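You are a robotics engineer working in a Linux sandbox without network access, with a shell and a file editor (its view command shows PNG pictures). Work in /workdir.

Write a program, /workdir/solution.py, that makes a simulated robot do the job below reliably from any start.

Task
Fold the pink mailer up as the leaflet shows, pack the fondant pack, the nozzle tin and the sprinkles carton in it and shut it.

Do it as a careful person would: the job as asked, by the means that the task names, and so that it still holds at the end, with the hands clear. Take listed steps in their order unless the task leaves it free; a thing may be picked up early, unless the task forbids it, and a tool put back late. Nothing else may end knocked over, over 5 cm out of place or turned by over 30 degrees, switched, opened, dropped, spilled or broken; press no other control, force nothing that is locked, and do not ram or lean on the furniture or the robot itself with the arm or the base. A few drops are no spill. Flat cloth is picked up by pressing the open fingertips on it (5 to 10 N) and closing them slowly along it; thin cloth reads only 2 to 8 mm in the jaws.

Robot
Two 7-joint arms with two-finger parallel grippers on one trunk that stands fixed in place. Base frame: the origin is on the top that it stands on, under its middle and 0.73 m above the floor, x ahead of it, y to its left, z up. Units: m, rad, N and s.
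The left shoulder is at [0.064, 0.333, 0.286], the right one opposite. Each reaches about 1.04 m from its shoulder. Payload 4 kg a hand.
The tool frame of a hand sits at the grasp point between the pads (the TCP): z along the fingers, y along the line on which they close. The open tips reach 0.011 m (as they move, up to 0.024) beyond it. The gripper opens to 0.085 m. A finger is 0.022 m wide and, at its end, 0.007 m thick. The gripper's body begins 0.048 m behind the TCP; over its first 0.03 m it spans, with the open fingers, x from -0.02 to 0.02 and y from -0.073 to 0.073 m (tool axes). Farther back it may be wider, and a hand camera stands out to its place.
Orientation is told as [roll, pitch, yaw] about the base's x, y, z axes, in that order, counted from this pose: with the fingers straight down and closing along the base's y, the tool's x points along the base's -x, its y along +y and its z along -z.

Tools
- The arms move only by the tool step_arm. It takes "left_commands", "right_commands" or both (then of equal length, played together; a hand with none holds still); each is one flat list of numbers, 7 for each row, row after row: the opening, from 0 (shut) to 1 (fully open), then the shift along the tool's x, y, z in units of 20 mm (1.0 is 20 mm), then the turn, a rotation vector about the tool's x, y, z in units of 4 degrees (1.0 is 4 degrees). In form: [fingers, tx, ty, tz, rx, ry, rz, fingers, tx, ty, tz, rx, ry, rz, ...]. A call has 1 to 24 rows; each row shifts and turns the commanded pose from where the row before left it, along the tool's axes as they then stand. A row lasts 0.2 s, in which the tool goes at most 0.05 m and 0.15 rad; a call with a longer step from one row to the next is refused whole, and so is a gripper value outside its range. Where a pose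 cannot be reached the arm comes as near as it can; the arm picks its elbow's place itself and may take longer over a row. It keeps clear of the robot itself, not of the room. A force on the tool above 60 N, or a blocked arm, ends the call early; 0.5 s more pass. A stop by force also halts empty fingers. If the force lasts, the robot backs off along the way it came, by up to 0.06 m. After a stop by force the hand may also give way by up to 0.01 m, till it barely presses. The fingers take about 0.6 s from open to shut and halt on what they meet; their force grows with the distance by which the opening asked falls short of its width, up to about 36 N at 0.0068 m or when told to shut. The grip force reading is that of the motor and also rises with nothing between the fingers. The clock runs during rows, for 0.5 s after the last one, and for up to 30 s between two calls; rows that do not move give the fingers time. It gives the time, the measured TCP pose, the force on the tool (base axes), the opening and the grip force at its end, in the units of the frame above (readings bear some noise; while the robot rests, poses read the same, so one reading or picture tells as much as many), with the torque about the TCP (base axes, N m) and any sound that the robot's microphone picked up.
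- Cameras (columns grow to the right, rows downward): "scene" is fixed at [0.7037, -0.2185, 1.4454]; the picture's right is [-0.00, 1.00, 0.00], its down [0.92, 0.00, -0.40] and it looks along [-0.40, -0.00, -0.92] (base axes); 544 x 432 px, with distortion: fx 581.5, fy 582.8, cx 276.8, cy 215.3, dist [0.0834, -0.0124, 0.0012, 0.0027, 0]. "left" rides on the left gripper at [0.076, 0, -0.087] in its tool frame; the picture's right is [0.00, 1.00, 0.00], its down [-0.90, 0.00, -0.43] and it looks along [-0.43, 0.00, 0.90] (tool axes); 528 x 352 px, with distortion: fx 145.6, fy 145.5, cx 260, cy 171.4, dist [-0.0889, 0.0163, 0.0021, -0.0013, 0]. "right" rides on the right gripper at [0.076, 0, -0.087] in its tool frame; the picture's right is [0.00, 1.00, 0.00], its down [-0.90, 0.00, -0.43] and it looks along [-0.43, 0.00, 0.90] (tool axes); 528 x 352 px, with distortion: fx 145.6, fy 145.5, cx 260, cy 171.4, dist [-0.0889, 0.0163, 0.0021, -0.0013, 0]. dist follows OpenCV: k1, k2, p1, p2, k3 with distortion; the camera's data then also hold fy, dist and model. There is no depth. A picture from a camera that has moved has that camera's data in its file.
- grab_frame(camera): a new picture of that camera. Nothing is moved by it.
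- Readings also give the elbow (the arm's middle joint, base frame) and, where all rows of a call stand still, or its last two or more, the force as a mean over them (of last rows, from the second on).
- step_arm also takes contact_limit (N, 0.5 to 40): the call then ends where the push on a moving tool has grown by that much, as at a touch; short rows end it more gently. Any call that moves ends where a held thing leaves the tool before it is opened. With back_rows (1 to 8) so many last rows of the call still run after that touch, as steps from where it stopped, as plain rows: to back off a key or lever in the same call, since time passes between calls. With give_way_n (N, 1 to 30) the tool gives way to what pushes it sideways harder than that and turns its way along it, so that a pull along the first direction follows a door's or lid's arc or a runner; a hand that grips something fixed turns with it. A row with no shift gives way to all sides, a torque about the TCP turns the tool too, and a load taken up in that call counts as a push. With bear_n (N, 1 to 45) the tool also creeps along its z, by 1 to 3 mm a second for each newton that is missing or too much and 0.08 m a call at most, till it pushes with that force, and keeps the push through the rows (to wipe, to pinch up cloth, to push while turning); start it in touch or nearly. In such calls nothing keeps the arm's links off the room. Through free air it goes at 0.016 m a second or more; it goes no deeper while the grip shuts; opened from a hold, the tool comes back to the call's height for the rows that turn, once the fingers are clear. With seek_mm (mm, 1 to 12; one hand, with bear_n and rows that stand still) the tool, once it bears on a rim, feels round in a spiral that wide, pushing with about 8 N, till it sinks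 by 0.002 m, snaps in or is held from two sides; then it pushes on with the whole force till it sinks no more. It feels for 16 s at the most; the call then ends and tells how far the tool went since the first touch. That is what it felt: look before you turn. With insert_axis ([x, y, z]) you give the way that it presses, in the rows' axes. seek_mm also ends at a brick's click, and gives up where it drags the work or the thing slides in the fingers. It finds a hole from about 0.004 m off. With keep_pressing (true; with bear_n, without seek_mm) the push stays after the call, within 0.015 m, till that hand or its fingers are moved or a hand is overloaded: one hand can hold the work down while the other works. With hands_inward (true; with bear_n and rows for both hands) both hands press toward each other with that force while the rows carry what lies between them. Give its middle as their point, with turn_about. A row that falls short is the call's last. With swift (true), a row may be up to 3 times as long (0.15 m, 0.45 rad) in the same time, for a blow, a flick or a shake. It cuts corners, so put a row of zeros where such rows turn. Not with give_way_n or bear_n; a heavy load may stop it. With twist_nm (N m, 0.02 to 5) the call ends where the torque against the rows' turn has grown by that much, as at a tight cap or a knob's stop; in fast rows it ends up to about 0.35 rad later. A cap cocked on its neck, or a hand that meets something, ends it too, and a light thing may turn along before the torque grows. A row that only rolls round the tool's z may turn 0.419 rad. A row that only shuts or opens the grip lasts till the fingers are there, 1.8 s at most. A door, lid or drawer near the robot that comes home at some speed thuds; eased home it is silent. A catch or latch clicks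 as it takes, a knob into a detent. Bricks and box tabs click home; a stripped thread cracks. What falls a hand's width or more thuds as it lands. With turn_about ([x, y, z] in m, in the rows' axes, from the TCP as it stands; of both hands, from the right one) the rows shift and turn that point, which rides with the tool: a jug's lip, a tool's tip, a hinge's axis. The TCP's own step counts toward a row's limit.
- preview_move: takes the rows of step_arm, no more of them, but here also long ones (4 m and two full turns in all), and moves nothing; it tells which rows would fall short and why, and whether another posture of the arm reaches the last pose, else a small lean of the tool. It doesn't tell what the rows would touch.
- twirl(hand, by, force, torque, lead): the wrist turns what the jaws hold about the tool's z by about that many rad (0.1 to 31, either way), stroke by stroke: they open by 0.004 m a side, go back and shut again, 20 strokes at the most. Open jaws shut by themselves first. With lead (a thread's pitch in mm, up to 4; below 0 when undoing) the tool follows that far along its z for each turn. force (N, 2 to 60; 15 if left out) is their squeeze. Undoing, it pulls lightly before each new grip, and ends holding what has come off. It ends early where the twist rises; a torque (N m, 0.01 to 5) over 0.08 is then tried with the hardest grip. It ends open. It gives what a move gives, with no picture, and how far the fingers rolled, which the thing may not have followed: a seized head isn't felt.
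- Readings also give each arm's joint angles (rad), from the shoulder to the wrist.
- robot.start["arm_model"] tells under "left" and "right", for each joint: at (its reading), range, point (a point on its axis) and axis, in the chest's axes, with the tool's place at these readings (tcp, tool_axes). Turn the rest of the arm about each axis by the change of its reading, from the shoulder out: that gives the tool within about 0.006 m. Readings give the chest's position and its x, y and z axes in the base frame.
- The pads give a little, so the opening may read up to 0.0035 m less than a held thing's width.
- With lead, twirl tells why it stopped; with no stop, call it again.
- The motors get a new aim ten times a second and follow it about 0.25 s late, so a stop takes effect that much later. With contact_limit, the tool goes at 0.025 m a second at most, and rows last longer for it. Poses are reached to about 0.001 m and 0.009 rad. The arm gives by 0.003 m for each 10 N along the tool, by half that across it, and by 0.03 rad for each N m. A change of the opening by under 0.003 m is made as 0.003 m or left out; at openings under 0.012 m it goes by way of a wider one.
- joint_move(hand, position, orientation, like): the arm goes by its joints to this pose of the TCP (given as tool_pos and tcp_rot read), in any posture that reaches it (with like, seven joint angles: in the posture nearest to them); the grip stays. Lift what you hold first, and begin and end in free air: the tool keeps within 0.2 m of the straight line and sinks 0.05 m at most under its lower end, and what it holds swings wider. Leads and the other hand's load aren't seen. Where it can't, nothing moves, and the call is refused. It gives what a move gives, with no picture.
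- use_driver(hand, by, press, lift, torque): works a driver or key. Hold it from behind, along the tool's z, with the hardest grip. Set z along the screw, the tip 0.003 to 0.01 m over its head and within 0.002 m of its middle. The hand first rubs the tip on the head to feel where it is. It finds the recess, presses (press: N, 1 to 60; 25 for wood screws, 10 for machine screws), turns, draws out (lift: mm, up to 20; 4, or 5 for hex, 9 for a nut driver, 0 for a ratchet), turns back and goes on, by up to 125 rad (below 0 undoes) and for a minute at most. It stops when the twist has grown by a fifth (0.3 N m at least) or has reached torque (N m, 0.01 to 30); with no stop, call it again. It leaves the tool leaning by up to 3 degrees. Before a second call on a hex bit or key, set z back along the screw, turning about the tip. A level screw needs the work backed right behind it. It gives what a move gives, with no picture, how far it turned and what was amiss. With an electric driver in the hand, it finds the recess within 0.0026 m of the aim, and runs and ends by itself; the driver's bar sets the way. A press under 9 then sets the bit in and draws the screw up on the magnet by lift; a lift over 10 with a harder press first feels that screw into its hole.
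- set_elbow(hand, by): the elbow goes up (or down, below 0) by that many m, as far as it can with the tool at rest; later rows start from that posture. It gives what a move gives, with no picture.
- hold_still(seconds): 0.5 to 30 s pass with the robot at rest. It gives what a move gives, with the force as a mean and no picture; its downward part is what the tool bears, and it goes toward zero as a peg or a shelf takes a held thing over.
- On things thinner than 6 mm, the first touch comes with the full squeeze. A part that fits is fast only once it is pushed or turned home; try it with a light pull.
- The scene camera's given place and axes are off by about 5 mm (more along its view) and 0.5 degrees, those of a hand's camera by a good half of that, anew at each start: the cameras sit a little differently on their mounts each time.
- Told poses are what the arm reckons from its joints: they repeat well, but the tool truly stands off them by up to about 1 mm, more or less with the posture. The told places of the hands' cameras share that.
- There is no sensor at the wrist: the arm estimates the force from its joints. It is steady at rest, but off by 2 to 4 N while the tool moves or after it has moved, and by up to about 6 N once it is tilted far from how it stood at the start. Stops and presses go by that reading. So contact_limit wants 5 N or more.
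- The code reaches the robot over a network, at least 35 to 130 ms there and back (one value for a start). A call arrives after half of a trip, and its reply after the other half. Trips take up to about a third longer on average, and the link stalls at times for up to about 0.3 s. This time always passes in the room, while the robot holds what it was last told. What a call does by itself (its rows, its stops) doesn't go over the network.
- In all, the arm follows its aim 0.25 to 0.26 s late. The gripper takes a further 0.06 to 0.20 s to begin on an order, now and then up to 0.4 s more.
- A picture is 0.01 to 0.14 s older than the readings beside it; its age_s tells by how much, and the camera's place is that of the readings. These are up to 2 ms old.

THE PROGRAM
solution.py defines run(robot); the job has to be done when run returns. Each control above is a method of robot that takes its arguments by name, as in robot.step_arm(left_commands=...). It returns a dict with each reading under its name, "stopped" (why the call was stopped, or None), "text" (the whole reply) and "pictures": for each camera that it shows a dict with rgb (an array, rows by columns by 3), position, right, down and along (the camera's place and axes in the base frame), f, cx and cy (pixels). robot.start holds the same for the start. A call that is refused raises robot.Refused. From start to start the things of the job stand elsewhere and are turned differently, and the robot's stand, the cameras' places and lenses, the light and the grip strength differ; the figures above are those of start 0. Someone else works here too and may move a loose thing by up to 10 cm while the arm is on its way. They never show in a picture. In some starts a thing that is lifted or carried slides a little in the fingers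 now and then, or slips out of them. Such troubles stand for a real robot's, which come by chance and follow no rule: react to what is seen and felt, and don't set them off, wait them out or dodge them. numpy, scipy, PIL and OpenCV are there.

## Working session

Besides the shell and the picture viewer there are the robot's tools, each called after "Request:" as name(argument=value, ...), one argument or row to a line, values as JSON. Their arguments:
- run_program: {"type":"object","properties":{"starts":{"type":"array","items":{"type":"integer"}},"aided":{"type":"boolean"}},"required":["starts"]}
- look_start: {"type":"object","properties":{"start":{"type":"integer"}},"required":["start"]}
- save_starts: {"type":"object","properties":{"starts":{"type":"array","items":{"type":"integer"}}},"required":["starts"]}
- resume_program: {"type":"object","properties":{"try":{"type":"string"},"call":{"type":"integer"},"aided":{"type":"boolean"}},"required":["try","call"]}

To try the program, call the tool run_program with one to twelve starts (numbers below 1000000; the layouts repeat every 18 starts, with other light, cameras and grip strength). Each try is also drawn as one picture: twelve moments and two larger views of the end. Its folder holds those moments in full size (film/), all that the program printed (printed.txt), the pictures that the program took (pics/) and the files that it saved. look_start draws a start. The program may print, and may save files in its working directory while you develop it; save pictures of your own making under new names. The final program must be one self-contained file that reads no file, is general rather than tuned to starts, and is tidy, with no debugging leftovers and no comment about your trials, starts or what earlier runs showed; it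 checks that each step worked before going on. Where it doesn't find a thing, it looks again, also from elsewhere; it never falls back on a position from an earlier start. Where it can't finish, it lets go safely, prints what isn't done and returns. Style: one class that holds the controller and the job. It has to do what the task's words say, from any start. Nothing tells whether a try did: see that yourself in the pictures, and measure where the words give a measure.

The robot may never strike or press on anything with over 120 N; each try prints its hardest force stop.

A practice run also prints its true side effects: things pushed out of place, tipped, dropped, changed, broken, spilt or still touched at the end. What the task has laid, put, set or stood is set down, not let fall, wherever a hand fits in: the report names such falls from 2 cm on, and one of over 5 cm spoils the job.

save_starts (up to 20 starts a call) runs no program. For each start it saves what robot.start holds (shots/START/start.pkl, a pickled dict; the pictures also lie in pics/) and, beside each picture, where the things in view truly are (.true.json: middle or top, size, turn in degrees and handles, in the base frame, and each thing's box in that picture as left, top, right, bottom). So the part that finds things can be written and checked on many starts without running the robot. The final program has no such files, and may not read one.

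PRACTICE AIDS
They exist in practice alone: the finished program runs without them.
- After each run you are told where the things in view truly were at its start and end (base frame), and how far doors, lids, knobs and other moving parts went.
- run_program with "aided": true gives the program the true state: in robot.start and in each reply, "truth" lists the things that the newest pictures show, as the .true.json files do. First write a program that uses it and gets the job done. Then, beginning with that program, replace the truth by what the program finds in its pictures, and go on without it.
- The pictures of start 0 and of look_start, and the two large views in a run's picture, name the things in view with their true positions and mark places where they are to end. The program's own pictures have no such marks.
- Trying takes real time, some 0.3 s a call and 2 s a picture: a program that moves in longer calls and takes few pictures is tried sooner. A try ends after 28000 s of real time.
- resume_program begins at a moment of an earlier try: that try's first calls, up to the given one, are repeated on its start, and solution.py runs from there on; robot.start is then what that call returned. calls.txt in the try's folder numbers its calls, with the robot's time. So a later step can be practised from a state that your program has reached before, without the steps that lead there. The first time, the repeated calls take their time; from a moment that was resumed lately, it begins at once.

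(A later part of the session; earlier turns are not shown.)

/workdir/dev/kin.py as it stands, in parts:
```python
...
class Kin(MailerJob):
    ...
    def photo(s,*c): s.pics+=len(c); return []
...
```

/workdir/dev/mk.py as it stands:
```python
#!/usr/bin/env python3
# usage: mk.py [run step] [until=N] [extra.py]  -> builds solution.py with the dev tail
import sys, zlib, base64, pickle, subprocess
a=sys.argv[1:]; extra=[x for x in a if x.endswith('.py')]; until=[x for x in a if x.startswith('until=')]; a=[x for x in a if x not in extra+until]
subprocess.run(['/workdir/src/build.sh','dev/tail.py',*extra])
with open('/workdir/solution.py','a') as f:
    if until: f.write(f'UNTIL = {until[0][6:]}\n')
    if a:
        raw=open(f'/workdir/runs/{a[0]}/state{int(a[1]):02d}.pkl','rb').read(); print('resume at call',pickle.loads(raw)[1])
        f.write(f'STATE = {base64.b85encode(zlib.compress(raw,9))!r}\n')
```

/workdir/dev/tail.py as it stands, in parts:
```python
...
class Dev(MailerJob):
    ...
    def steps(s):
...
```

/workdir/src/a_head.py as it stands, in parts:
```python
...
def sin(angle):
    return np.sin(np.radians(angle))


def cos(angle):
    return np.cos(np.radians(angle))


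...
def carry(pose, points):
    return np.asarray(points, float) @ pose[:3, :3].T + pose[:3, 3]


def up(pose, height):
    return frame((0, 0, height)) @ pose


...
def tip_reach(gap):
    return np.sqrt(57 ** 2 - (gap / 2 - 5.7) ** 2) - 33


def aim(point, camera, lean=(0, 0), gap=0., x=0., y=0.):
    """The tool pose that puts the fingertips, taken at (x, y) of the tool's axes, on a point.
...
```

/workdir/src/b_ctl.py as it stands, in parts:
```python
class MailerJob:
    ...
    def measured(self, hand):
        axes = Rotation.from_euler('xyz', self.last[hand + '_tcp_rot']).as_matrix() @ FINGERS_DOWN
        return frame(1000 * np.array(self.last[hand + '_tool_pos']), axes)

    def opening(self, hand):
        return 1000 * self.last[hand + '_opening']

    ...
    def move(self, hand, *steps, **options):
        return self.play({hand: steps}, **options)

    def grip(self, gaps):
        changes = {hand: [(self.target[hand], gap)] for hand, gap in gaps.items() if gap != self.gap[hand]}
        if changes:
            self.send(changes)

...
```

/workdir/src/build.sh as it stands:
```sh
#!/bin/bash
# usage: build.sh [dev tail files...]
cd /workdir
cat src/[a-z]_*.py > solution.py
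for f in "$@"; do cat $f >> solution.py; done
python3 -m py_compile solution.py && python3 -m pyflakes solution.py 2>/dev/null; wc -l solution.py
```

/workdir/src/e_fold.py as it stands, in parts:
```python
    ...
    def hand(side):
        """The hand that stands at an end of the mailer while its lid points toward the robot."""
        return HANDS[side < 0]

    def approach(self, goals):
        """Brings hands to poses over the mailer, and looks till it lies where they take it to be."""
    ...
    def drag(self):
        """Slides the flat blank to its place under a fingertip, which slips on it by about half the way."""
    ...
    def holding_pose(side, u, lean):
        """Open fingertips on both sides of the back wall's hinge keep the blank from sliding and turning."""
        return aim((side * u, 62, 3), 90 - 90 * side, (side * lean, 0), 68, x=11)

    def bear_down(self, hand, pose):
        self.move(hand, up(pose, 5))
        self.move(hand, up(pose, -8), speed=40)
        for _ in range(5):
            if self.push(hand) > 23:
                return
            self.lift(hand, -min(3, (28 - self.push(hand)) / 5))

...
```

View /workdir/runs/043_start8/film.png

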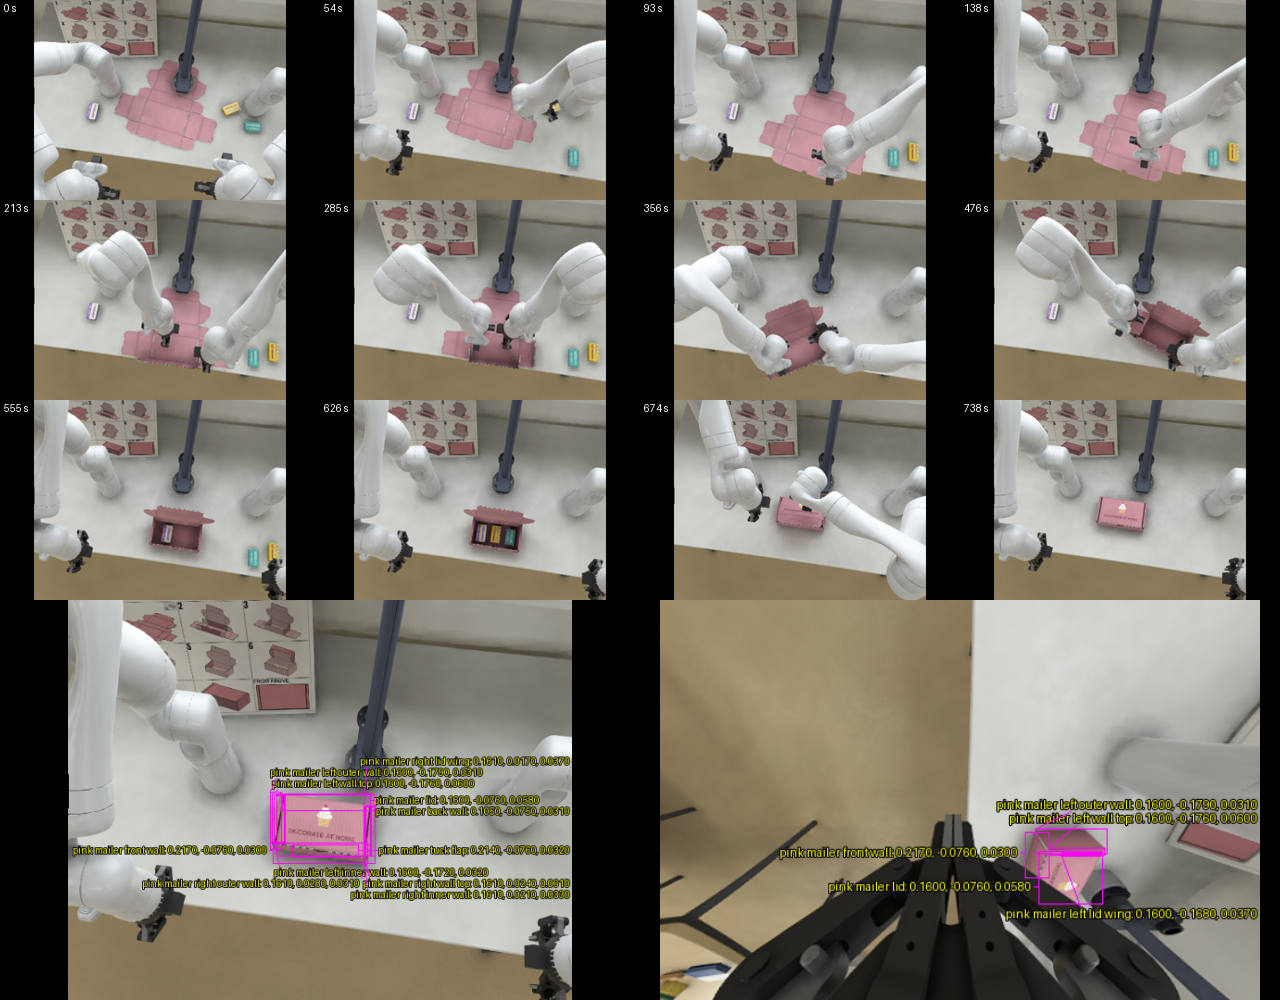

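```bash
cd /workdir; for s in 8 0 13; do echo == $s; grep -A13 'c.*approach<fold_front\|LOOK.*approach' runs/043_start$s/log.txt | grep 'fold_front\|GAUGE front\|LOOK.*approach' | head -20| cut -c1-200; done; echo == 5;  awk '/STEP 2/{f=1} f' runs/043_start5/log.txt | head -60 | cut -c1-200
```

```text
== 8
   c64 t97 travel:302<approach<fold_front |L [-6 62 76] g68 F[ 1 -1  1] |R [ -24 -128   71] g0 F[-1 -1 -1] SILLr1 q[  30   34  -11  104    9   43 -145] 
 LOOK locate:1440<look<approach lr d0.2 m0.004 cpu0.1 t97 v24 at[290.2 -14.3  80.2] err[ 0.2 -0.3 -0. ]
   c67 t99 bear_down:1021<fold_front |L [-5 62 10] g68 F[ 0 -2  1] |R [ -24 -129   71] g0 F[-1 -1 -1] SILLr2 q[  30   34  -10  104    9   43 -145] 
   c68 t100 bear_down:1022<fold_front |L [-6 62  6] g71 F[-2  0 22] SILLr2 q[  30   34  -10  104    9   43 -145] 
   c69 t101 lift:305<bear_down<fold_front |L [-6 62  6] g71 F[-2  1 25] SILLr2 q[  30   34  -10  104    9   43 -145] 
   c70 t102 fold_front:1040 |L [-6 62  6] g71 F[-2  1 25] |R [ -25 -128    9] g0 F[-1  0  1] SILLr4 q[  32   41   -8  106   10   33 -145] 
   c71 t104 fold_front:1041 |L [-6 62  6] g71 F[-2  1 25] |R [ -25 -120   -1] g0 F[ 7 -3  1] SILLr18 q[  34   41   -7  109   10   30 -147] 
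   c72 t108 fold_front:1042 |L [-7 62  6] g70 F[-3  2 25] |R [-25 -25  27] g0 F[ 0 -1  0] 
   c73 t112 wait:263<fold_front |L [-7 62  6] g70 F[-3  2 25] 
   c74 t113 fold_front:1045 |L [-5 62 73] g68 F[ 0 -2 -1] |R [-25 -87  76] g0 F[ 0  0 -1] ['stopped in row 7 (left hand): the held thing left the tool; the commanded pose is now the measured one']
   c75 t114 fold_front:1045 |L [-6 62 86] g68 F[ 1 -2  1] |R [-25 -88  80] g0 F[ 0 -1 -1] 
 GAUGE front 10
   c101 t149 travel:302<approach<fold_front |L [-6 62 77] g68 F[ 0 -1  1] |R [ -25 -129   70] g0 F[-1 -1 -1] SILLr-10 q[  37   35   -1  101    1   44 -137] 
 LOOK locate:1440<look<approach lr d0.2 m0.004 cpu0.1 t149 v36 at[301.1  -2.8  80.5] err[ 0.1 -0.8 -0.3]
   c104 t150 bear_down:1021<fold_front |L [-6 63 12] g68 F[-1 -1  0] |R [ -25 -130   70] g0 F[-1 -1 -1] SILLr-10 q[  37   35   -1  101    1   44 -137] 
   c105 t152 bear_down:1022<fold_front |L [-6 62  6] g70 F[-2  1 20] SILLr-10 q[  37   35   -1  101    1   44 -137] 
   c106 t153 lift:305<bear_down<fold_front |L [-6 62  6] g70 F[-2  1 22] SILLr-10 q[  37   35   -1  101    1   44 -137] 
   c107 t154 lift:305<bear_down<fold_front |L [-6 62  6] g71 F[-2  1 27] SILLr-10 q[  37   35   -1  101    1   44 -137] 
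   c108 t155 fold_front:1040 |L [-6 62  6] g71 F[-1  1 27] |R [ -25 -128    8] g0 F[ 0 -1 -1] SILLr-5 q[  37   42   -1  104    2   35 -139] 
   c109 t157 fold_front:1041 |L [-6 62  6] g71 F[-2  1 26] |R [ -26 -125    2] g0 F[14 -5  0] SILLr6 q[  38   42   -1  105    2   32 -140] 
== 0
   c68 t115 travel:302<approach<fold_front |L [-5 63 77] g68 F[0 1 1] |R [ -23 -129   71] g0 F[ 0  1 -1] SILLr-0 q[  43   33   10  106   -9   42 -136] 
 LOOK locate:1440<look<approach lr d0.2 m0.004 cpu0.1 t115 v24 at[298.5 -14.3  71. ] err[ 0.5 -0.3 -0.4]
   c71 t117 bear_down:1021<fold_front |L [-6 63 12] g68 F[1 2 0] SILLr-0 q[  42   33   10  106   -9   42 -136] 
   c72 t118 bear_down:1022<fold_front |L [-6 62  7] g70 F[-1  1 18] SILLr-0 q[  42   33   10  106   -9   42 -136] 
   c73 t119 lift:305<bear_down<fold_front |L [-6 62  7] g70 F[-1  2 25] SILLr-0 q[  42   33   10  106   -9   42 -136] 
   c74 t120 fold_front:1040 |L [-6 62  7] g70 F[-1  2 24] |R [ -24 -130   10] g0 F[-2 -1  0] SILLr2 q[  41   40    8  109  -10   32 -135] 
   c75 t121 fold_front:1041 |L [-6 62  7] g70 F[-1  2 25] |R [ -24 -119    0] g0 F[ 3  0 -1] SILLr18 q[  42   40    8  111  -10   29 -136] 
   c76 t126 fold_front:1042 |L [-6 63  6] g70 F[-2  2 24] |R [-23 -27  29] g0 F[0 0 0] 
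   c77 t129 wait:263<fold_front |L [-6 63  6] g70 F[-2  2 24] |R [-24 -27  29] g0 F[0 0 0] 
   c78 t131 fold_front:1045 |L [-6 63 66] g67 F[0 0 0] |R [-24 -86  74] g0 F[-2  0 -1] ['stopped in row 7 (left hand): the held thing left the tool; the commanded pose is now the measured one']
   c79 t132 fold_front:1045 |L [-5 63 86] g67 F[0 2 1] |R [-25 -89  80] g0 F[-1  0  0] 
 GAUGE front 5
   c94 t151 travel:302<approach<fold_front |L [-5 63 76] g67 F[0 0 1] |R [ -24 -128   69] g0 F[-1  1  0] SILLr2 q[  34   33   -2  106    2   41 -146] 
 LOOK locate:1440<look<approach lr d0.2 m0.004 cpu0.1 t151 v32 at[298.3 -14.4  70.9] err[ 0.3 -0.4 -0.5] front=6/5
   c97 t152 bear_down:1021<fold_front |L [-5 63 11] g67 F[-1  2  2] |R [ -24 -128   69] g0 F[-1  1  0] SILLr2 q[  34   33   -2  106    2   41 -146] 
   c98 t153 bear_down:1022<fold_front |L [-5 62  6] g70 F[-2  4 22] SILLr2 q[  34   33   -2  106    2   41 -146] 
   c99 t154 lift:305<bear_down<fold_front |L [-5 62  6] g70 F[-2  5 25] SILLr2 q[  34   33   -2  106    2   41 -146] 
   c100 t155 fold_front:1040 |L [-6 62  6] g70 F[-2  4 24] |R [ -25 -129    8] g0 F[ 0 -1  0] SILLr4 q[  35   40   -1  109    2   32 -146] 
   c101 t157 fold_front:1041 |L [-5 63  6] g70 F[-2  5 25] |R [ -26 -124    0] g0 F[12 -5  0] SILLr16 q[  35   40   -2  110    4   29 -150] 
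   c102 t161 fold_front:1042 |L [-5 63  6] g70 F[-2  4 25] |R [-24 -30  31] g0 F[ 2 -1  9] 
== 13
   c77 t115 travel:302<approach<fold_front |L [-4 62 75] g68 F[1 0 1] |R [ -26 -130   70] g0 F[-1  0  0] SILLr8 q[  35   32    0  109    0   40 -151] 
 LOOK locate:1440<look<approach lr d0.2 m0.005 cpu0.1 t115 v28 at[302.  -10.4  63.1] err[ 1.   0.6 -0. ]
   c80 t117 bear_down:1021<fold_front |L [-5 62 10] g68 F[ 1 -1  1] SILLr8 q[  35   32    0  109    0   40 -151] 
   c81 t118 bear_down:1022<fold_front |L [-5 62  7] g72 F[-1  1 23] SILLr8 q[  35   32    0  109    0   40 -151] 
   c82 t119 fold_front:1040 |L [-5 62  7] g72 F[-1  1 23] |R [ -26 -129    7] g0 F[1 1 1] SILLr11 q[  35   39    1  111   -1   30 -150] 
   c83 t120 fold_front:1041 |L [-5 62  7] g72 F[-1  1 23] |R [ -26 -119   -3] g0 F[ 7 -3  0] 
   c84 t124 fold_front:1042 |L [-5 63  7] g72 F[-2  0 23] |R [-26 -31  30] g0 F[ 6 -3  9] 
   c85 t128 wait:263<fold_front |L [-5 63  7] g72 F[-2  0 23] |R [-26 -30  29] g0 F[ 4 -1  8] 
   c86 t130 fold_front:1045 |L [-4 62 65] g68 F[-1 -1  0] |R [-26 -85  71] g0 F[1 1 0] ['stopped in row 7 (left hand): the held thing left the tool; the commanded pose is now the measured one']
   c87 t131 fold_front:1045 |L [-6 62 87] g68 F[-1 -2 -1] |R [-24 -88  79] g0 F[ 0  1 -2] 
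 GAUGE front 81
 LOOK locate:1440<look<approach lr d0.4 m0.002 cpu0.1 t142 v33 at[299.9  -9.8  63.3] err[0.9 0.2 0.1]
 LOOK locate:1440<look<approach lr d0.2 m0.002 cpu0.1 t161 v35 at[299.6  -0.2  89.7] err[-0.4 -0.2 -0.3]
   c113 t169 travel:302<fold_front_ear<crease_side |L [128 -86  82] g0 F[0 0 1] |R [-32  60   4] g73 F[-2 -3 26] 
   c114 t172 fold_front_ear:1105<crease_side |L [ 74 -31  27] g0 F[-3  1  0] |R [-35  63   3] g74 F[-6 -6 26] 
   c115 t175 wait:263<fold_front_ear<crease_side |L [ 75 -31  28] g0 F[-2  0  1] |R [-35  63   3] g74 F[-6 -6 26] 
   c116 t176 fold_front_ear:1107<crease_side |L [117 -26  83] g0 F[ 0 -1  0] |R [-35  63   3] g74 F[-6 -6 26] 
 LOOK locate:1440<look<approach lr d0.3 m0.010 cpu0.1 t216 v46 at[296.3  -1.2  90.8] err[ 1.3 -0.2 -0.3] frea+=87/86 ri+=8/7 in+=88/85
   c149 t222 travel:302<fold_front_ear<crease_side |L [35 65  5] g72 F[-2  3 24] |R [-128  -88   80] g0 F[-1  0  1] 
   c150 t225 fold_front_ear:1105<crease_side |L [35 65  5] g72 F[-2  3 24] |R [-74 -33  25] g0 F[-1 -1  2] 
== 5
STEP 2 folding the front wall c46 t78
   c47 t79 grip:255<drag<fold_front |L [-166  248  174] g49 F[-1  0  1] |R [466 135 169] g0 F[-1 -1  0] 
   c48 t83 travel:302<drag<fold_front |R [54 41 73] g0 F[-1 -2 -2] 
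 LOOK locate:1440<look<drag lr d0.3 m0.000 cpu0.1 t83 v16 at[169.  112.5 -79.9] err[ 0.  -0.5 -0.3]
   c51 t84 drag:1007<fold_front |R [54 42  8] g0 F[-2  0 -1] 
   c52 t85 drag:1008<fold_front |R [54 43  3] g0 F[-4 -2  9] 
   c53 t88 drag:1009<fold_front |R [209  59   3] g0 F[-4  4  9] 
   c54 t89 lift:305<drag<fold_front |R [214  59 108] g0 F[-1  1  0] 
 LOOK locate:1440<look<drag lr d0.3 m0.000 cpu0.1 t89 v18 at[196.7  26.1 -79.3] err[ 0.7  0.1 -0.3]
   c57 t91 travel:302<drag<fold_front |R [24 86 73] g0 F[-2  0  1] 
 LOOK locate:1440<look<drag lr d0.3 m0.000 cpu0.1 t91 v20 at[196.7  26.  -79.3] err[ 0.7  0.  -0.3]
   c60 t93 drag:1007<fold_front |R [23 85  9] g0 F[-1  0  0] 
   c61 t94 drag:1008<fold_front |R [23 85  5] g0 F[-3 -2 13] 
   c62 t96 drag:1009<fold_front |R [ 87 230   4] g0 F[-6  2 12] 
   c63 t97 lift:305<drag<fold_front |R [ 91 231 108] g0 F[ 2  2 -1] 
 LOOK locate:1440<look<drag lr d0.4 m0.001 cpu0.3 t97 v22 at[320.7   6.2 -82.3] err[0.7 0.2 0.2]
   c66 t100 travel:302<drag<fold_front |R [  9 -19  73] g0 F[1 0 0] 
 LOOK locate:1440<look<drag lr d0.2 m0.001 cpu0.1 t100 v24 at[320.2   6.4 -82.2] err[0.2 0.4 0.3]
   c69 t101 drag:1007<fold_front |R [  9 -18   8] g0 F[-2  1 -1] 
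   c70 t102 drag:1008<fold_front |R [  9 -18   3] g0 F[-3 -3 12] 
   c71 t103 drag:1009<fold_front |R [ 12 -48   3] g0 F[2 0 7] 
   c72 t104 lift:305<drag<fold_front |R [ 15 -52 108] g0 F[ 1  0 -2] 
 LOOK locate:1440<look<drag lr d0.3 m0.000 cpu0.1 t104 v26 at[303.6   2.6 -82.2] err[ 0.6 -0.4  0.3]
   c75 t106 grip:255<fold_front |L [-304  123  179] g68 F[-1  0  0] |R [ 13 -35 108] g0 F[ 0  0 -1] 
   c76 t110 travel:302<approach<fold_front |L [ 4 61 78] g68 F[1 0 0] |R [  25 -128   70] g0 F[-1  0 -2] 
 LOOK locate:1440<look<approach lr d0.3 m0.003 cpu0.1 t110 v28 at[304.1   3.6 -82.4] err[1.1 0.6 0.1]
   c79 t111 bear_down:1021<fold_front |L [ 5 61 13] g68 F[ 0 -1  0] |R [  26 -128   70] g0 F[-1  1 -2] 
   c80 t112 bear_down:1022<fold_front |L [ 5 61  7] g70 F[-2  1 12] 
   c81 t114 lift:305<bear_down<fold_front |L [ 5 61  6] g70 F[-2  1 18] 
   c82 t114 lift:305<bear_down<fold_front |L [ 5 61  6] g71 F[-3  2 23] 
   c83 t116 lift:305<bear_down<fold_front |L [ 5 62  6] g71 F[-2  2 25] 
   c84 t117 fold_front:1040 |L [ 5 62  6] g71 F[-2  2 25] |R [  25 -128    8] g0 F[-3  0 -2] 
   c85 t118 fold_front:1041 |L [ 5 62  6] g71 F[-2  2 25] |R [  24 -120    0] g0 F[-15   0   7] 
   c86 t122 fold_front:1042 |L [ 6 65  6] g70 F[-1  2 23] |R [ 25 -25  26] g0 F[-1  0  0] 
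   c87 t126 wait:263<fold_front |L [ 6 65  6] g70 F[-1  2 22] 
   c88 t128 fold_front:1045 |L [ 5 61 48] g66 F[-1 -1 -1] |R [ 25 -81  65] g0 F[-2  1 -3] ['stopped in row 6 (left hand): the held thing left the tool; the commanded pose is now the measured one']
   c89 t128 fold_front:1045 |L [ 5 61 56] g70 F[ 0  0 -2] |R [ 25 -83  68] g0 F[-2 -1 -3] 
   c90 t129 fold_front:1045 |L [ 5 62 88] g70 F[ 0  0 -1] |R [ 25 -88  79] g0 F[ 0  0 -3] 
 LOOK locate:1440<look<confirm lrs d0.3 m0.081 cpu0.3 t129 v31 at[309.3   2.9 -81.6] err[ 1.3 -0.1 -0.1] front=0/96
 LOOK locate:1440<look<confirm lrs d0.3 m0.081 cpu0.3 t129 v31 at[309.3   2.9 -81.6] err[ 1.3 -0.1  0.4]OLD
 GAUGE front 0
TROUBLE RuntimeError('the fold front rests at 0 degrees')
   c94 t132 grip:255<withdraw<withdraw |L [ 5 57 87] g69 F[ 0  0 -1] |R [ 23 -93  80] g30 F[-1  0 -3] 
   c95 t133 withdraw:330<withdraw |L [-11  57 130] g70 F[ 0  0 -1] 
   c96 t135 travel:302<withdraw<withdraw |L [-11  57 135] g70 F[ 0  0 -1] 
   c97 t136 withdraw:330<withdraw |R [ 38 -94 122] g30 F[-1  2 -2] 
   c98 t138 travel:302<withdraw<withdraw |R [ 38 -93 129] g30 F[-1  1 -2] 
   c99 t141 travel:302<rest<withdraw |L [-302  122  177] g69 F[-1 -1  0] |R [331  30 172] g30 F[-2  0  0] 
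   c100 t143 rest:316<withdraw<withdraw 
STEP 2 folding the front wall c100 t143 AGAIN
 LOOK locate:1440<look lrs d0.8 m0.003 cpu0.2 t143 v34 at[308.4   2.9 -81.7] err[ 0.4 -0.1 -0.2] front=0/0
   c104 t144 grip:255<fold_front |R [331  31 171] g0 F[-3  2 -1] 
   c105 t148 travel:302<approach<fold_front |L [ 5 62 77] g69 F[ 1 -1 -1] |R [  25 -128   71] g0 F[-1 -1  0] 
 LOOK locate:1440<look<approach lr d0.3 m0.003 cpu0.1 t148 v36 at[308.8   3.6 -81.8] err[ 0.8  0.6 -0.3]
   c108 t149 bear_down:1021<fold_front |L [ 5 63 12] g69 F[-1  1  0] 
   c109 t150 bear_down:1022<fold_front |L [ 6 63  7] g70 F[-2  3 16] 
   c110 t151 lift:305<bear_down<fold_front |L [ 6 63  7] g70 F[-3  4 21] 
   c111 t152 lift:305<bear_down<fold_front |L [ 6 63  6] g70 F[-3  4 25] 
   c112 t154 fold_front:1040 |L [ 6 63  6] g71 F[-4  4 26] |R [  24 -129    9] g0 F[-2  0 -1] 
   c113 t155 fold_front:1041 |L [ 6 64  6] g70 F[-2  3 21] |R [  25 -119    0] g0 F[-10  -1   2] 
```

```bash
cd /workdir; grep -n -A22 'def front' dev/st.py | head -80; grep -n -B1 -A14 'def lift\|def hold\|def flap\|def press' dev/st.py dev/lib.py | head -120
```

```text
11:def front(d, k=1, top=148):
12-    H, P = hand(d, -k), hand(d, k)
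13-    tip = lambda s, z, lean=0: aim((k * 25, -56.5 - s, z), out(k), (k * lean, 0), y=-7 * k)
14-    G = holder(-k, 5)
15-    d.grip(**{H: 68, P: 0})
16-    d.travel(**{H: up(G, 70), P: tip(65, 70)})
17-    d.play(**{H: up(G, 5), P: tip(65, 8)}); bear(d, H, G)
18-    lift, over = flap(57.5, 45, top)
19-    d.play(**{P: [tip(65, -2), tip(50.5, -2)]}, v=40); d.st('push')
20-    d.play(**{P: [tip(*p) for p in lift]}); d.ang('44', P)
21-    d.play(**{P: [tip(*p, min(20, 7 * i)) for i, p in enumerate(over)]}); d.wait(3); d.st('top'); d.ang('top', P)
22-    d.play(**{P: [tip(*p, 20) for p in over[:0:-2]] + [tip(25, 80, 20)], H: [None] * 4 + [up(G, 80)]}); d.ang('rest', P)
23-def wall_pinch(k, u, gap=0): return aim((k * u, -56.5, 26), out(k), (k * 12, 0))
24-def place(d, k, goal):
25-    P = hand(d, k); G = wall_pinch(k, 35); d.grip(**{P: 44})
26-    d.travel(**{P: up(G, 45)}); d.play(**{P: G}); d.grip(**{P: 0}); d.st('pinch')
27-    d.B = goal; d.play(**{P: G}, v=80, w=20); d.grip(**{P: 40}); d.play(**{P: up(G, 50)})
28-def ear(d, k, top=152):
29-    P = hand(d, k)
30-    def tip(a, z=25, r=36):
31-        c, s = np.cos(rad(a)), np.sin(rad(a)); h = 11 * abs(s) + 7 * abs(c) + 1.5
32-        return aim((k * (100 + r * c + h * s), -61 + r * s - h * c, z), out(k))
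33-    d.grip(**{P: 0}); d.travel(**{P: tip(-25, 80)})
dev/st.py-3-def up(T, z): return tf((0, 0, z / 1000)) @ T
dev/st.py:4:def holder(k, u, lean=20): return aim((k * u, 62, 3), out(k), (k * lean, 0), gap=68, x=11)
dev/st.py-5-def bear(d, h, T):
dev/st.py-6-    d.play(**{h: up(T, -8)}, v=40); d.press(h, 28)
dev/st.py:7:def flap(length, r, top):
dev/st.py-8-    """(outward distance from the hinge, height) of the pushing edge of a finger that lifts a flat flap and folds it over."""
dev/st.py-9-    lift = [((length - 7) * np.cos(rad(a)), length * np.sin(rad(a)) - a * .1) for a in (0, 4, 8, 14, 20, 26, 32, 38, 44)]
dev/st.py-10-    return lift, [(length * .45, length * .75)] + [polar(0, r, a, 1.5) for a in np.linspace(80, top, 7)]
dev/st.py-11-def front(d, k=1, top=148):
dev/st.py-12-    H, P = hand(d, -k), hand(d, k)
dev/st.py-13-    tip = lambda s, z, lean=0: aim((k * 25, -56.5 - s, z), out(k), (k * lean, 0), y=-7 * k)
dev/st.py-14-    G = holder(-k, 5)
dev/st.py-15-    d.grip(**{H: 68, P: 0})
dev/st.py-16-    d.travel(**{H: up(G, 70), P: tip(65, 70)})
dev/st.py-17-    d.play(**{H: up(G, 5), P: tip(65, 8)}); bear(d, H, G)
dev/st.py-18-    lift, over = flap(57.5, 45, top)
dev/st.py-19-    d.play(**{P: [tip(65, -2), tip(50.5, -2)]}, v=40); d.st('push')
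dev/st.py-20-    d.play(**{P: [tip(*p) for p in lift]}); d.ang('44', P)
dev/st.py-21-    d.play(**{P: [tip(*p, min(20, 7 * i)) for i, p in enumerate(over)]}); d.wait(3); d.st('top'); d.ang('top', P)
--
dev/st.py-82-        d.play(**{h: d.shift(h, (0, 0, 90))}); d.locate(h); ready(d)
dev/st.py:83:def lift_outer(d, k):
dev/st.py-84-    P = hand(d, k)
dev/st.py-85-    back = lambda u, z: aim((k * u, 8, z), -90, (k * 6, -9), y=k * 7)
dev/st.py-86-    d.grip(**{P: 0}); d.travel(**{P: back(182, 90)}); d.play(**{P: back(182, 10)})
dev/st.py-87-    d.play(**{P: [back(178, 2), back(162, 2)]}, v=50); d.st('push')
dev/st.py-88-    d.play(**{P: [back(103 + 59 * np.cos(rad(a)), 2 + 62 * np.sin(rad(a)) - a * .1) for a in (5, 12, 20, 30, 40, 50)]}, v=120); d.wait(2); d.ang('50', P)
dev/st.py-89-    d.play(**{P: [back(175, 45), back(175, 70)]}); d.ang('rest', P)
dev/st.py-90-def push_outer(d, k):
dev/st.py-91-    P = hand(d, k)
dev/st.py-92-    back = lambda u, z: aim((k * u, 8, z), -90, (k * 8, -9), y=k * 7)
dev/st.py-93-    d.play(**{P: [back(178, 6), back(158, 8), back(142, 20), back(125, 32), back(106, 38)]}, v=120); d.wait(2.5); d.st('outer'); d.ang('outer', P)
dev/st.py-94-    d.play(**{P: [back(155, 36), back(160, 95)]}); d.ang('outer rest', P)
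dev/st.py-95-def seat(d, k):
dev/st.py-96-    P = hand(d, k); d.clicks = 0
dev/st.py-97-    pad = lambda u, z, gap, lean, v=8, fore=-9: (aim((k * u, v, z), -90, (k * lean, fore), gap=gap, y=-k * gap / 2), gap)
--
dev/st.py-124-    d.play(**both(lambda k: [WG(k, top, t) for t in np.linspace(-3, tilt, 7)[1:]]), w=25); d.st('tilted'); d.ang('tilted', 'left', 'right')
dev/st.py:125:def flapframe(t, b): return lid(t) @ turn([1, 0, 0], b, (0, 0, .1097)) @ tf((0, 0, .1097))
dev/st.py-126-def sideways(k, t, b, r=30, off=0, u=68):
dev/st.py-127-    return flapframe(t, b) @ tf((k * (u + 24) / 1000, off / 1000, r / 1000), np.array([[0, 0, -k], [0, -k, 0], [-1, 0, 0.]]))
dev/st.py-128-def on_lid(t, off=0, s=75, u=0): return aim((lid(t) @ [u / 1000, (1.5 + off) / 1000, s / 1000, 1])[:3] * 1000, 90, x=-11, gap=70)
dev/st.py-129-def qq(d, h): print('    q', h, np.round(d.last[h + '_joint angles'], 2), d.last.get(h + '_elbow'))
dev/st.py-130-def lower(d, H='right', top=94, tilt=50):
dev/st.py-131-    P = OTHER[H]; k = 1 if hand(d, 1) == H else -1
dev/st.py-132-    on = lambda t, off=0: on_lid(t, off, u=-k * 25)
dev/st.py-133-    d.grip(**{P: 40}); G = back(WG(-k, top, tilt), 70)
dev/st.py-134-    d.play(**{P: [G, tf((-k * .04, 0, .03)) @ G, (aim((-k * 110, -10, 215), out(-k)), 70)]}); d.ang('one off', P)
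dev/st.py-135-    d.travel(**{P: up(on(tilt), 80)}); d.play(**{P: on(tilt, 10)}); d.play(**{P: on(tilt)}, v=50); qq(d, P); d.ang('on lid', P)
dev/st.py-136-    d.grip(**{H: 40}); G = back(WG(k, top, tilt), 70)
dev/st.py-137-    d.play(**{H: [G, tf((k * .06, 0, 0)) @ G, (sideways(k, 55, 0, u=145), 50)]}, w=42); qq(d, H); d.ang('beside', H)
dev/st.py-138-    settle(d, H)
dev/st.py-139-def settle(d, H):
--
dev/lib.py-108-    def shift(s, h, d): return tf(np.array(d) / 1000) @ s.here(h)
dev/lib.py:109:    def press(s, h, n):
dev/lib.py-110-        for i in range(5):
dev/lib.py-111-            f = s.force(h)[2]
dev/lib.py-112-            if f > n - 5: break
dev/lib.py-113-            s.play(**{h: s.shift(h, (0, 0, -min(3, (n - f) / 5)))})
dev/lib.py-114-    def locate(s, cam='scene'):
dev/lib.py-115-        if cam: s.snap(cam)
dev/lib.py-116-        m = s.T['pink mailer']; a = rad(m['yaw'])
dev/lib.py-117-        for n, k, o in (('front wall', -1, 0), ('back wall', 1, 0), ('left outer wall', 1, -1), ('right outer wall', -1, -1)):
dev/lib.py-118-            if 'pink mailer ' + n in s.fresh:
dev/lib.py-119-                x = k * np.array(s.T['pink mailer ' + n]['axis']); a = np.arctan2(x[1], x[0]) + o * np.pi / 2; break
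dev/lib.py-120-        s.B = tf([*m['centre'][:2], 0]) @ turn([0, 0, 1], np.degrees(a))
dev/lib.py-121-        print('  box', m['centre'], round(np.degrees(a), 1), 'tilt', m.get('tilt'), 'fresh' if 'pink mailer' in s.fresh else 'OLD')
dev/lib.py-122-    def st(s, tag=''):
dev/lib.py-123-        o = []
```

```bash
cd /workdir; awk '/STEP 5/{f=1} f' runs/043_start13/log.txt | sed 's/SILL[lr]-\?[0-9]* q\[[^]]*\]//g' | head -75 | cut -c1-200; echo; awk '/STEP 5/{f=1} /STEP 6/{f=0} f' runs/043_start8/log.txt | sed 's/SILL[lr]-\?[0-9]* q\[[^]]*\]//g' | sed -n 14,75p | cut -c1-200
```

```text
STEP 5 locking the first end c176 t264
   c177 t268 travel:302<rest<place |L [32 61 78] g68 F[-1 -2  1] |R [-323  -84  170] g0 F[0 0 0] 
   c178 t269 grip:255<take_front<place |L [31 61 73] g44 F[-1 -2  1] 
   c179 t275 travel:302<approach<take_front |L [  1 -56  85] g44 F[-2  0  0] 
 LOOK locate:1440<look<approach lr d0.5 m0.005 cpu0.1 t275 v57 at[293.8   1.3  91. ] err[-0.2  1.3  0.4] frea+=87/86 ri+=8/10 in+=88/89 frea-=86/89 baea-=86/89 in-=88/88
   c182 t276 take_front:1053<place<first_end |L [  1 -56  34] g44 F[-2  0  1] 
   c183 t277 grip:255<pinch<take_front |L [  0 -56  33] g3 F[-1 -2  3] 
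   c184 t279 slide:1059<place<first_end |L [-31 -70  33] g3 F[-1  0  1] 
   c185 t280 grip:255<let_go<place |L [  1 -57  34] g36 F[-1  0 -1] 
   c186 t281 let_go:1064<place<first_end |L [  1 -57  94] g36 F[ 0 -1  0] 
   c187 t287 travel:302<rest<let_go |L [ 293 -250  173] g36 F[-2  0  0] 
   c188 t288 grip:255<raise_back<first_end |L [ 293 -250  172] g33 F[-1  0  1] |R [-261   72  171] g34 F[0 0 0] 
   c189 t292 travel:302<approach<raise_back |L [101  84  83] g33 F[0 0 1] |R [-99  71  90] g34 F[-1  1  0] 
 LOOK locate:1440<look<approach lr d0.4 m0.008 cpu0.2 t292 v59 at[316.8 -58.7 120.2] err[0.8 0.3 0.3] front=80/84 frea+=86/90 frea-=86/86 baea-=86/88 in-=88/90
   c192 t294 raise_back:1144<first_end |L [101  83  22] g33 F[-1 -2  1] 
   c193 t295 grip:255<pinch<raise_back |L [101  83  21] g3 F[-1 -1  0] 
   c194 t297 raise_back:1152<first_end |L [101  73  31] g3 F[-2 -2  3] 
   c195 t298 raise_back:1144<first_end |R [-100   71   30] g34 F[0 1 0] 
   c196 t299 grip:255<pinch<raise_back |R [-99  71  29] g3 F[0 2 0] 
   c197 t300 grip:255<raise_back<first_end |L [101  72  31] g34 F[-1 -2  1] |R [-100   71   30] g3 F[0 1 2] 
   c198 t302 raise_back:1150<first_end |L [101  46  85] g34 F[-1 -3  1] 
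   c199 t303 raise_back:1152<first_end |R [-100   62   33] g3 F[0 0 4] 
   c200 t305 raise_back:1144<first_end |L [101  60  34] g34 F[0 1 1] 
   c201 t306 grip:255<pinch<raise_back |L [100  60  33] g3 F[ 1 -2  0] 
   c202 t307 grip:255<raise_back<first_end |L [100  60  34] g3 F[-1  0  1] |R [-99  62  34] g34 F[0 1 0] 
   c203 t308 raise_back:1150<first_end |L [100  60  34] g3 F[-1  0  1] |R [-100   48   91] g34 F[0 0 0] 
   c204 t311 raise_back:1152<first_end |L [101  46  31] g3 F[-1 -1  2] |R [-100   49   91] g34 F[0 0 1] 
   c205 t312 raise_back:1144<first_end |L [101  46  31] g3 F[-1 -1  2] |R [-100   44   31] g34 F[0 0 0] 
   c206 t313 grip:255<pinch<raise_back |L [101  46  31] g3 F[-1 -2  2] |R [-100   44   30] g3 F[0 1 0] 
   c207 t316 slide:1059<raise_back<first_end |L [162  63  31] g3 F[-1  0  2] |R [-14 161  30] g3 F[-1  2  1] 
   c208 t317 grip:255<raise_back<first_end |L [101  47  31] g34 F[-2  0  1] 
   c209 t318 raise_back:1150<first_end |L [101  21  85] g34 F[-1 -3  0]  
   c210 t320 raise_back:1152<first_end  |R [-100   34   24] g3 F[-1  0  8] 
   c211 t322 grip:255<raise_outer<first_end |L [101  21  84] g0 F[-2 -2  0]  |R [-100   34   24] g3 F[0 0 8] 
   c212 t324 travel:302<approach<raise_outer |L [190   8  91] g0 F[-1 -2  0]  |R [-100   34   23] g3 F[0 0 8] 
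 LOOK locate:1440<look<approach lr d0.2 m0.015 cpu0.2 t324 v61 at[230.  -50.1  89.9] err[-1.   1.9 -0.1] back=84/84 frea+=86/85 baea+=84/89 in+=88/86 frea-=86/85 baea-=90/89 ri-=9/7
   c215 t326 raise_outer:1164<first_end |L [190   9  10] g0 F[0 0 2] |R [-102   36   23] g3 F[0 0 8] 
   c216 t327 raise_outer:1165<first_end |L [174   9   2] g0 F[0 7 4] |R [-104   37   23] g3 F[-1 -4  8] 
   c217 t329 raise_outer:1166<first_end |L [149   8  46] g0 F[0 0 0] |R [-102   37   23] g3 F[-1 -1  8] 
   c218 t331 wait:263<raise_outer<first_end |R [-102   37   23] g3 F[-1 -1  8] 
   c219 t332 raise_outer:1169<first_end |L [183   9  71] g0 F[-1 -1  0]  |R [-102   37   23] g3 F[-1 -1  8] 
   c220 t334 raise_outer:1170<first_end |L [135   8  40] g0 F[ 4 29 16] |R [-114   44   23] g4 F[ -6 -21   5] 
   c221 t337 wait:263<raise_outer<first_end |L [114   8  38] g0 F[-1  0  1] |R [-101   35   23] g3 F[0 1 6] 
   c222 t339 raise_outer:1172<first_end |L [169   9  95] g0 F[0 0 1]  |R [-101   35   23] g3 F[0 0 7] 
 LOOK locate:1440<look<confirm lrs d0.3 m0.015 cpu0.3 t339 v64 at[238.7 -55.1  85. ] err[-1.3  1.9  0.1] ou+=13/20 ri+=59/13 in+=68/94 baea-=95/89
 GAUGE ou+ 20
TROUBLE RuntimeError("the fold ('outer', 1) rests at 20 degrees")
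   c226 t341 grip:255<withdraw<withdraw |L [172  33  96] g30 F[-1  1  1]  |R [-100   35   24] g30 F[-1  1  0] 
   c227 t342 withdraw:330<withdraw |L [178  25 139] g30 F[-1  0  1]  
   c228 t344 withdraw:330<withdraw |L [178  26 140] g30 F[0 0 0]  |R [-98  12  61] g30 F[0 1 1] 
   c229 t346 travel:302<withdraw<withdraw  |R [-98  12 128] g30 F[-2  2  1] 
   c230 t350 travel:302<rest<withdraw |L [ 385 -113  169] g30 F[-2 -2 -1] |R [-252 -169  168] g30 F[-1  1  1] 
   c231 t353 rest:316<withdraw<withdraw |L [ 385 -114  169] g30 F[0 0 0] 
   c232 t354 rest:316<withdraw<withdraw |R [-251 -169  168] g30 F[-1  0  2] 
STEP 5 locking the first end c232 t354 AGAIN
 LOOK locate:1440<look lrs d1.1 m0.248 cpu0.4 t354 v67 at[241.  -56.1  84.9] err[-1.   0.9  0. ] front=77/76 back=43/86 ou+=11/27 ri+=59/9 in+=67/89 baea-=86/89 ri-=9/10
 LOOK locate:1440<look lrs d1.1 m0.248 cpu0.4 t354 v67 at[241.  -56.1  84.9] err[-1.   0.9 -0.1]OLD
   c236 t358 travel:302<rest<place |R [-250 -167  170] g30 F[0 0 1] 
   c237 t359 grip:255<take_front<place |L [ 386 -110  170] g44 F[ 0 -1  0] 
   c238 t365 travel:302<approach<take_front |L [  1 -58  83] g44 F[ 0  0 -1] 
 LOOK locate:1440<look<approach lr d0.7 m0.104 cpu0.3 t365 v69 at[241.8 -56.5  84.7] err[-0.2  0.5 -0.2] front=77/79 ou+=11/48 in-=88/88
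 LOOK locate:1440<look<approach lrs d0.7 m0.112 cpu0.6 t365 v70 at[241.9 -56.1  84.7] err[-0.1  0.9 -0.2] front=77/80 ou+=11/27 in-=88/90
   c242 t369 take_front:1053<place<first_end |L [  1 -58  33] g44 F[0 0 0] 
   c243 t370 grip:255<pinch<take_front |L [  0 -57  31] g3 F[-1  0  0] 
   c244 t373 slide:1059<place<first_end |L [  38 -120   31] g3 F[-2 -1  0] 
   c245 t374 grip:255<let_go<place |L [  0 -58  32] g36 F[-2 -1  0] 
   c246 t376 let_go:1064<place<first_end |L [  0 -57  92] g36 F[-1 -1 -1] 
   c247 t381 travel:302<rest<let_go |L [ 292 -250  172] g36 F[-2 -2  1] 
   c248 t382 grip:255<raise_back<first_end |L [ 292 -249  172] g33 F[-2 -1  0] |R [-262   70  170] g34 F[0 0 1] 
   c249 t386 travel:302<approach<raise_back |L [99 44 91] g33 F[-1  0  1] |R [-100   44   89] g34 F[0 0 1] 
 LOOK locate:1440<look<approach lr d0.4 m0.152 cpu0.5 t386 v72 at[316.1 -58.1 119.9] err[ 0.1 -0.1  0. ] back=40/86 ou+=11/34 in+=67/88 frea-=86/88 ri-=9/11
 LOOK locate:1440<look<approach lrs d0.5 m0.163 cpu0.7 t386 v73 at[315.7 -57.8 119.9] err[-0.3  0.2  0. ] baea+=84/88 ou+=11/35
   c253 t389 raise_back:1144<first_end |L [99 44 31] g33 F[0 0 2] 
   c254 t390 grip:255<pinch<raise_back |L [100  44  30] g3 F[-1  0  2] 
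   c255 t391 raise_back:1152<first_end 

 LOOK locate:1440<look<approach lr d0.3 m0.007 cpu0.2 t334 v67 at[314.4 -57.7 120. ] err[-0.6 -0.7  0.1] front=80/83 frea+=87/90 ri+=9/11 in+=88/91 frea-=85/86
   c218 t336 raise_back:1144<first_end |L [100  84  22] g33 F[ 0  0 -1] |R [-100   70   90] g34 F[ 1 -2  0] 
   c219 t337 grip:255<pinch<raise_back |L [100  84  21] g3 F[ 0  0 -1] 
   c220 t339 raise_back:1152<first_end |L [100  74  30] g3 F[-3 -2  1] |R [-100   70   90] g34 F[ 1 -2  0] 
   c221 t340 raise_back:1144<first_end |L [100  74  30] g3 F[-3 -2  2] |R [-100   71   29] g34 F[-1 -1  0] 
   c222 t342 grip:255<pinch<raise_back |L [100  74  30] g3 F[-3 -1  3] |R [-100   71   29] g3 F[ 0 -2  0] 
   c223 t343 grip:255<raise_back<first_end |L [100  74  30] g34 F[-2 -2 -1] |R [-99  70  30] g3 F[-1 -2  2] 
   c224 t344 raise_back:1150<first_end |L [100  46  84] g34 F[1 0 0] 
   c225 t345 raise_back:1152<first_end |L [100  46  84] g34 F[ 1  0 -1] |R [-99  61  33] g3 F[ 0 -3  5] 
   c226 t347 raise_back:1144<first_end |L [101  61  33] g34 F[0 0 0] 
   c227 t348 grip:255<pinch<raise_back |L [101  61  32] g3 F[-1  0  0] 
   c228 t350 grip:255<raise_back<first_end |L [100  61  32] g3 F[ 0 -1  2] |R [-99  61  33] g34 F[ 0 -1  0] 
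   c229 t351 raise_back:1150<first_end |R [-99  49  90] g34 F[ 0 -1 -1] 
   c230 t353 raise_back:1152<first_end |L [100  48  32] g3 F[-1  0  7] |R [-99  49  90] g34 F[ 0 -2 -1] 
   c231 t355 raise_back:1144<first_end |L [100  48  32] g3 F[-1  0  6] |R [-99  44  30] g34 F[1 0 0] 
   c232 t356 grip:255<pinch<raise_back |L [100  48  32] g3 F[-1  0  6] |R [-99  44  29] g3 F[1 0 0] 
   c233 t359 slide:1059<raise_back<first_end |L [158  63  32] g3 F[ 2 -2  5] |R [-17 160  29] g3 F[ 0 -1  0] 
   c234 t361 grip:255<raise_back<first_end |L [100  47  33] g34 F[ 1 -1 -1] 
   c235 t362 raise_back:1150<first_end |L [100  20  85] g34 F[ 0 -1 -1] 
   c236 t364 raise_back:1152<first_end |L [100  21  84] g34 F[ 0 -1  0] |R [-100   34   24] g3 F[ 0  0 10] 
   c237 t365 grip:255<raise_outer<first_end |L [100  21  84] g0 F[ 0 -1  0] |R [-100   34   24] g3 F[ 0  0 10] 
   c238 t368 travel:302<approach<raise_outer |L [189   8  89] g0 F[ 0 -1  1]  |R [-100   34   24] g3 F[ 1 -1 10] 
 LOOK locate:1440<look<approach lr d0.2 m0.017 cpu0.2 t368 v69 at[231.8 -51.2  89.7] err[-1.2  1.8  0.2] back=85/84 frea+=87/85 baea+=86/89 ri+=9/10 frea-=85/85 baea-=91/89 ri-=10/6 in-=88/92
   c241 t369 raise_outer:1164<first_end |L [189   9   9] g0 F[0 0 0] |R [-101   37   24] g3 F[ 0  0 10] 
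   c242 t371 raise_outer:1165<first_end |L [174   9   2] g0 F[1 8 6] |R [-103   38   24] g3 F[ 1 -3 10] 
   c243 t373 raise_outer:1166<first_end |L [152   9  45] g0 F[1 7 7] |R [-103   38   24] g3 F[ 1 -3 10] 
   c244 t375 wait:263<raise_outer<first_end |L [152   9  45] g0 F[1 7 7] |R [-103   38   24] g3 F[ 1 -3 10] 
   c245 t376 raise_outer:1169<first_end |L [182   8  69] g0 F[ 1  0 -1] |R [-103   38   24] g3 F[ 1 -3 10] 
   c246 t378 raise_outer:1170<first_end |L [113   9  37] g0 F[ 1  1 -1] |R [-103   39   24] g3 F[-1 -5  7] 
   c247 t382 wait:263<raise_outer<first_end |L [113   9  37] g0 F[ 1  1 -1] |R [-103   39   24] g3 F[-1 -5  7] 
   c248 t383 raise_outer:1172<first_end |L [168   9  94] g0 F[0 0 0]  |R [-103   38   24] g3 F[ 0 -4  8] 
 LOOK locate:1440<look<confirm lrs d0.2 m0.017 cpu0.3 t383 v72 at[234.8 -55.4  87.1] err[-1.2  1.6 -0.1] back=85/86 frea+=89/85 baea+=89/89 ou+=46/48 ri+=9/11 in+=89/90 baea-=94/89
 GAUGE ou+ 48
   c252 t386 grip:255<latch<first_end |L [172  18 107] g85 F[0 0 0]  |R [-100   37   24] g3 F[-1 -4  7] 
   c253 t387 latch:1188<first_end |L [114   9  46] g85 F[ 1 -1  1] |R [-100   37   24] g3 F[-1 -4  7] 
   c254 t391 raise_elbow:268<latch<first_end |L [115   9  46] g85 F[ 0 -1  0] |R [-100   37   24] g3 F[-1 -3  7] ['left hand out of reach, approached as far as the arm can: row 1']
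   c255 t392 latch:1190<first_end |L [63  9 64] g85 F[ 0  1 -1] |R [-100   37   24] g3 F[ 0 -4  7] 
   c256 t395 latch:1191<first_end |L [88  8 37] g32 F[ 2 -1  1] |R [-100   37   24] g3 F[ 0 -3  8] 
   c257 t397 latch:1193<first_end |L [89 22 41] g32 F[ 1 -1  0]  |R [-100   37   24] g3 F[ 0 -2  8] 
   c258 t399 latch:1195<first_end |L [100  30  37] g20 F[  2 -10  14]  |R [-97  36  24] g3 F[0 2 8] 
   c259 t400 latch:1200<first_end |L [102  30  31] g20 F[ 1 -8 16]  |R [-97  36  24] g3 F[0 2 8] 
   c260 t401 latch:1200<first_end |L [102  30  29] g20 F[ 0 -5 32]  |R [-97  36  24] g3 F[0 2 8] 
   c261 t402 latch:1200<first_end |L [102  29  25] g21 F[ 0 -3 32]  |R [-97  36  24] g3 F[0 2 8] 
   c262 t403 latch:1200<first_end |L [103  29  25] g21 F[ 0 -2 40]  |R [-97  36  24] g3 F[0 2 8] 
   c263 t404 latch:1205<first_end |L [104  29  24] g21 F[-1 -4 38]  |R [-97  36  24] g3 F[0 2 8] 
   c264 t405 wait:263<latch<first_end |L [105  29  24] g21 F[ 0 -4 38]  |R [-97  36  24] g3 F[0 2 8] 
   c265 t406 latch:1205<first_end |L [106  29  24] g21 F[-1 -4 38]  |R [-97  36  24] g3 F[0 2 8] 
   c266 t408 wait:263<latch<first_end |L [106  29  24] g21 F[-1 -4 38]  |R [-97  36  24] g3 F[0 2 8] 
   c267 t409 latch:1205<first_end |L [106  29  24] g22 F[-3 -6 37]  |R [-97  36  24] g3 F[0 2 8] 
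   c268 t410 wait:263<latch<first_end |L [106  29  23] g22 F[-3 -6 37]  |R [-97  36  24] g3 F[0 2 7] 
   c269 t411 latch:1205<first_end |L [107  29  24] g24 F[-1 -9 38]  |R [-97  36  24] g3 F[0 2 8] 
   c270 t412 wait:263<latch<first_end |L [107  29  24] g24 F[-1 -9 38]  |R [-97  36  24] g3 F[0 2 8] 
   c271 t413 latch:1205<first_end |L [107  28  24] g26 F[ -2 -11  38]  |R [-97  36  24] g3 F[0 2 8] 
   c272 t415 wait:263<latch<first_end |L [107  28  24] g26 F[ -2 -12  38]  |R [-97  36  24] g3 F[0 3 8] 
   c273 t416 latch:1205<first_end |L [107  28  24] g27 F[ -1 -13  38]  |R [-97  36  24] g3 F[0 3 7] 
   c274 t417 wait:263<latch<first_end |L [107  28  24] g28 F[ -1 -13  37]  |R [-97  36  24] g3 F[0 3 7] ['heard: click, click']
   c275 t419 latch:1207<first_end |L [100  31  48] g19 F[ 0 -2 -2]  |R [-97  36  24] g3 F[ 1 -1  1] ['stopped in row 6 (left hand): the held thing left the tool; the commanded pose is now the measured
   c276 t420 latch:1207<first_end |L [100  30  57] g19 F[ 0 -1 -1]  |R [-97  36  24] g3 F[0 0 0] 
   c277 t421 latch:1207<first_end |L [100  30  81] g19 F[ 0 -3 -2]  
   c278 t423 latch:1208<first_end |L [119 -10 125] g18 F[ 2 -1  0] 
   c279 t424 grip:255<let_go<first_end |L [119 -10 125] g18 F[ 2 -1  0] |R [-97  35  25] g36 F[0 0 0] 
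   c280 t425 let_go:1064<first_end |R [-96   2  75] g36 F[ 1  0 -1]  
```

```bash
cd /workdir; cat > dev/x2.py <<'EOF'
def run(robot):
    s = Dev(robot); s.keep = False; s.steps(); s.drag()
    facing = 1 if sin(s.belief['yaw']) > 0 else -1
    side = -facing if cos(s.belief['yaw']) > 0 else facing
    holder, pusher = s.hand(-side * facing), s.hand(side * facing)
    hold = s.holding_pose(-side, 5, 20)
    def tip(out, z, tilt=0, gap=0):
        y = -7 * side if not gap else side * gap / 2
        return aim((side * 25, -56.5 - out, z), 90 - 90 * side, (0, -tilt), gap, y=y)
    s.grip({holder: 68, pusher: 0}); s.approach({holder: up(hold, 70), pusher: tip(65, 70)}); s.bear_down(holder, hold)
    def st(tag):
        s.fresh = set(); s.photo(pusher); P = s.measured(pusher); t = s.T.get('pink mailer front wall', {}); m = s.T['pink mailer']
        print(tag, 'tip', carry(np.linalg.inv(s.box), P[:3, 3] + tip_reach(min(85, s.opening(pusher))) * P[:3, 2]), 'F', np.array(s.last[pusher + '_ft_force']), 'H', np.array(s.last[holder + '_ft_force']), 'front', t.get('now') if 'pink mailer front wall' in s.fresh else '?', t.get('centre'), m['centre'])
    for over, z0, tilt in ((7, -2, 0), (12, -2, 0), (7, -2, -6), (12, -2, -6), (12, -2, 5)):
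        print('==', over, z0, tilt)
        s.move(pusher, tip(68, 8, tilt)); s.move(pusher, tip(68, z0, tilt), speed=40); st('down'); s.move(pusher, tip(57.5 - over, z0, tilt), speed=40); st('push')
        for z in (0, 2, 4, 7):
            s.move(pusher, tip(57.5 - over, z, tilt)); st(f'z{z}')
        s.move(pusher, tip(68, 8, tilt))
EOF
dev/mk.py 043_start5 2 dev/x2.py
```

```text
1489 solution.py
resume at call 46
```

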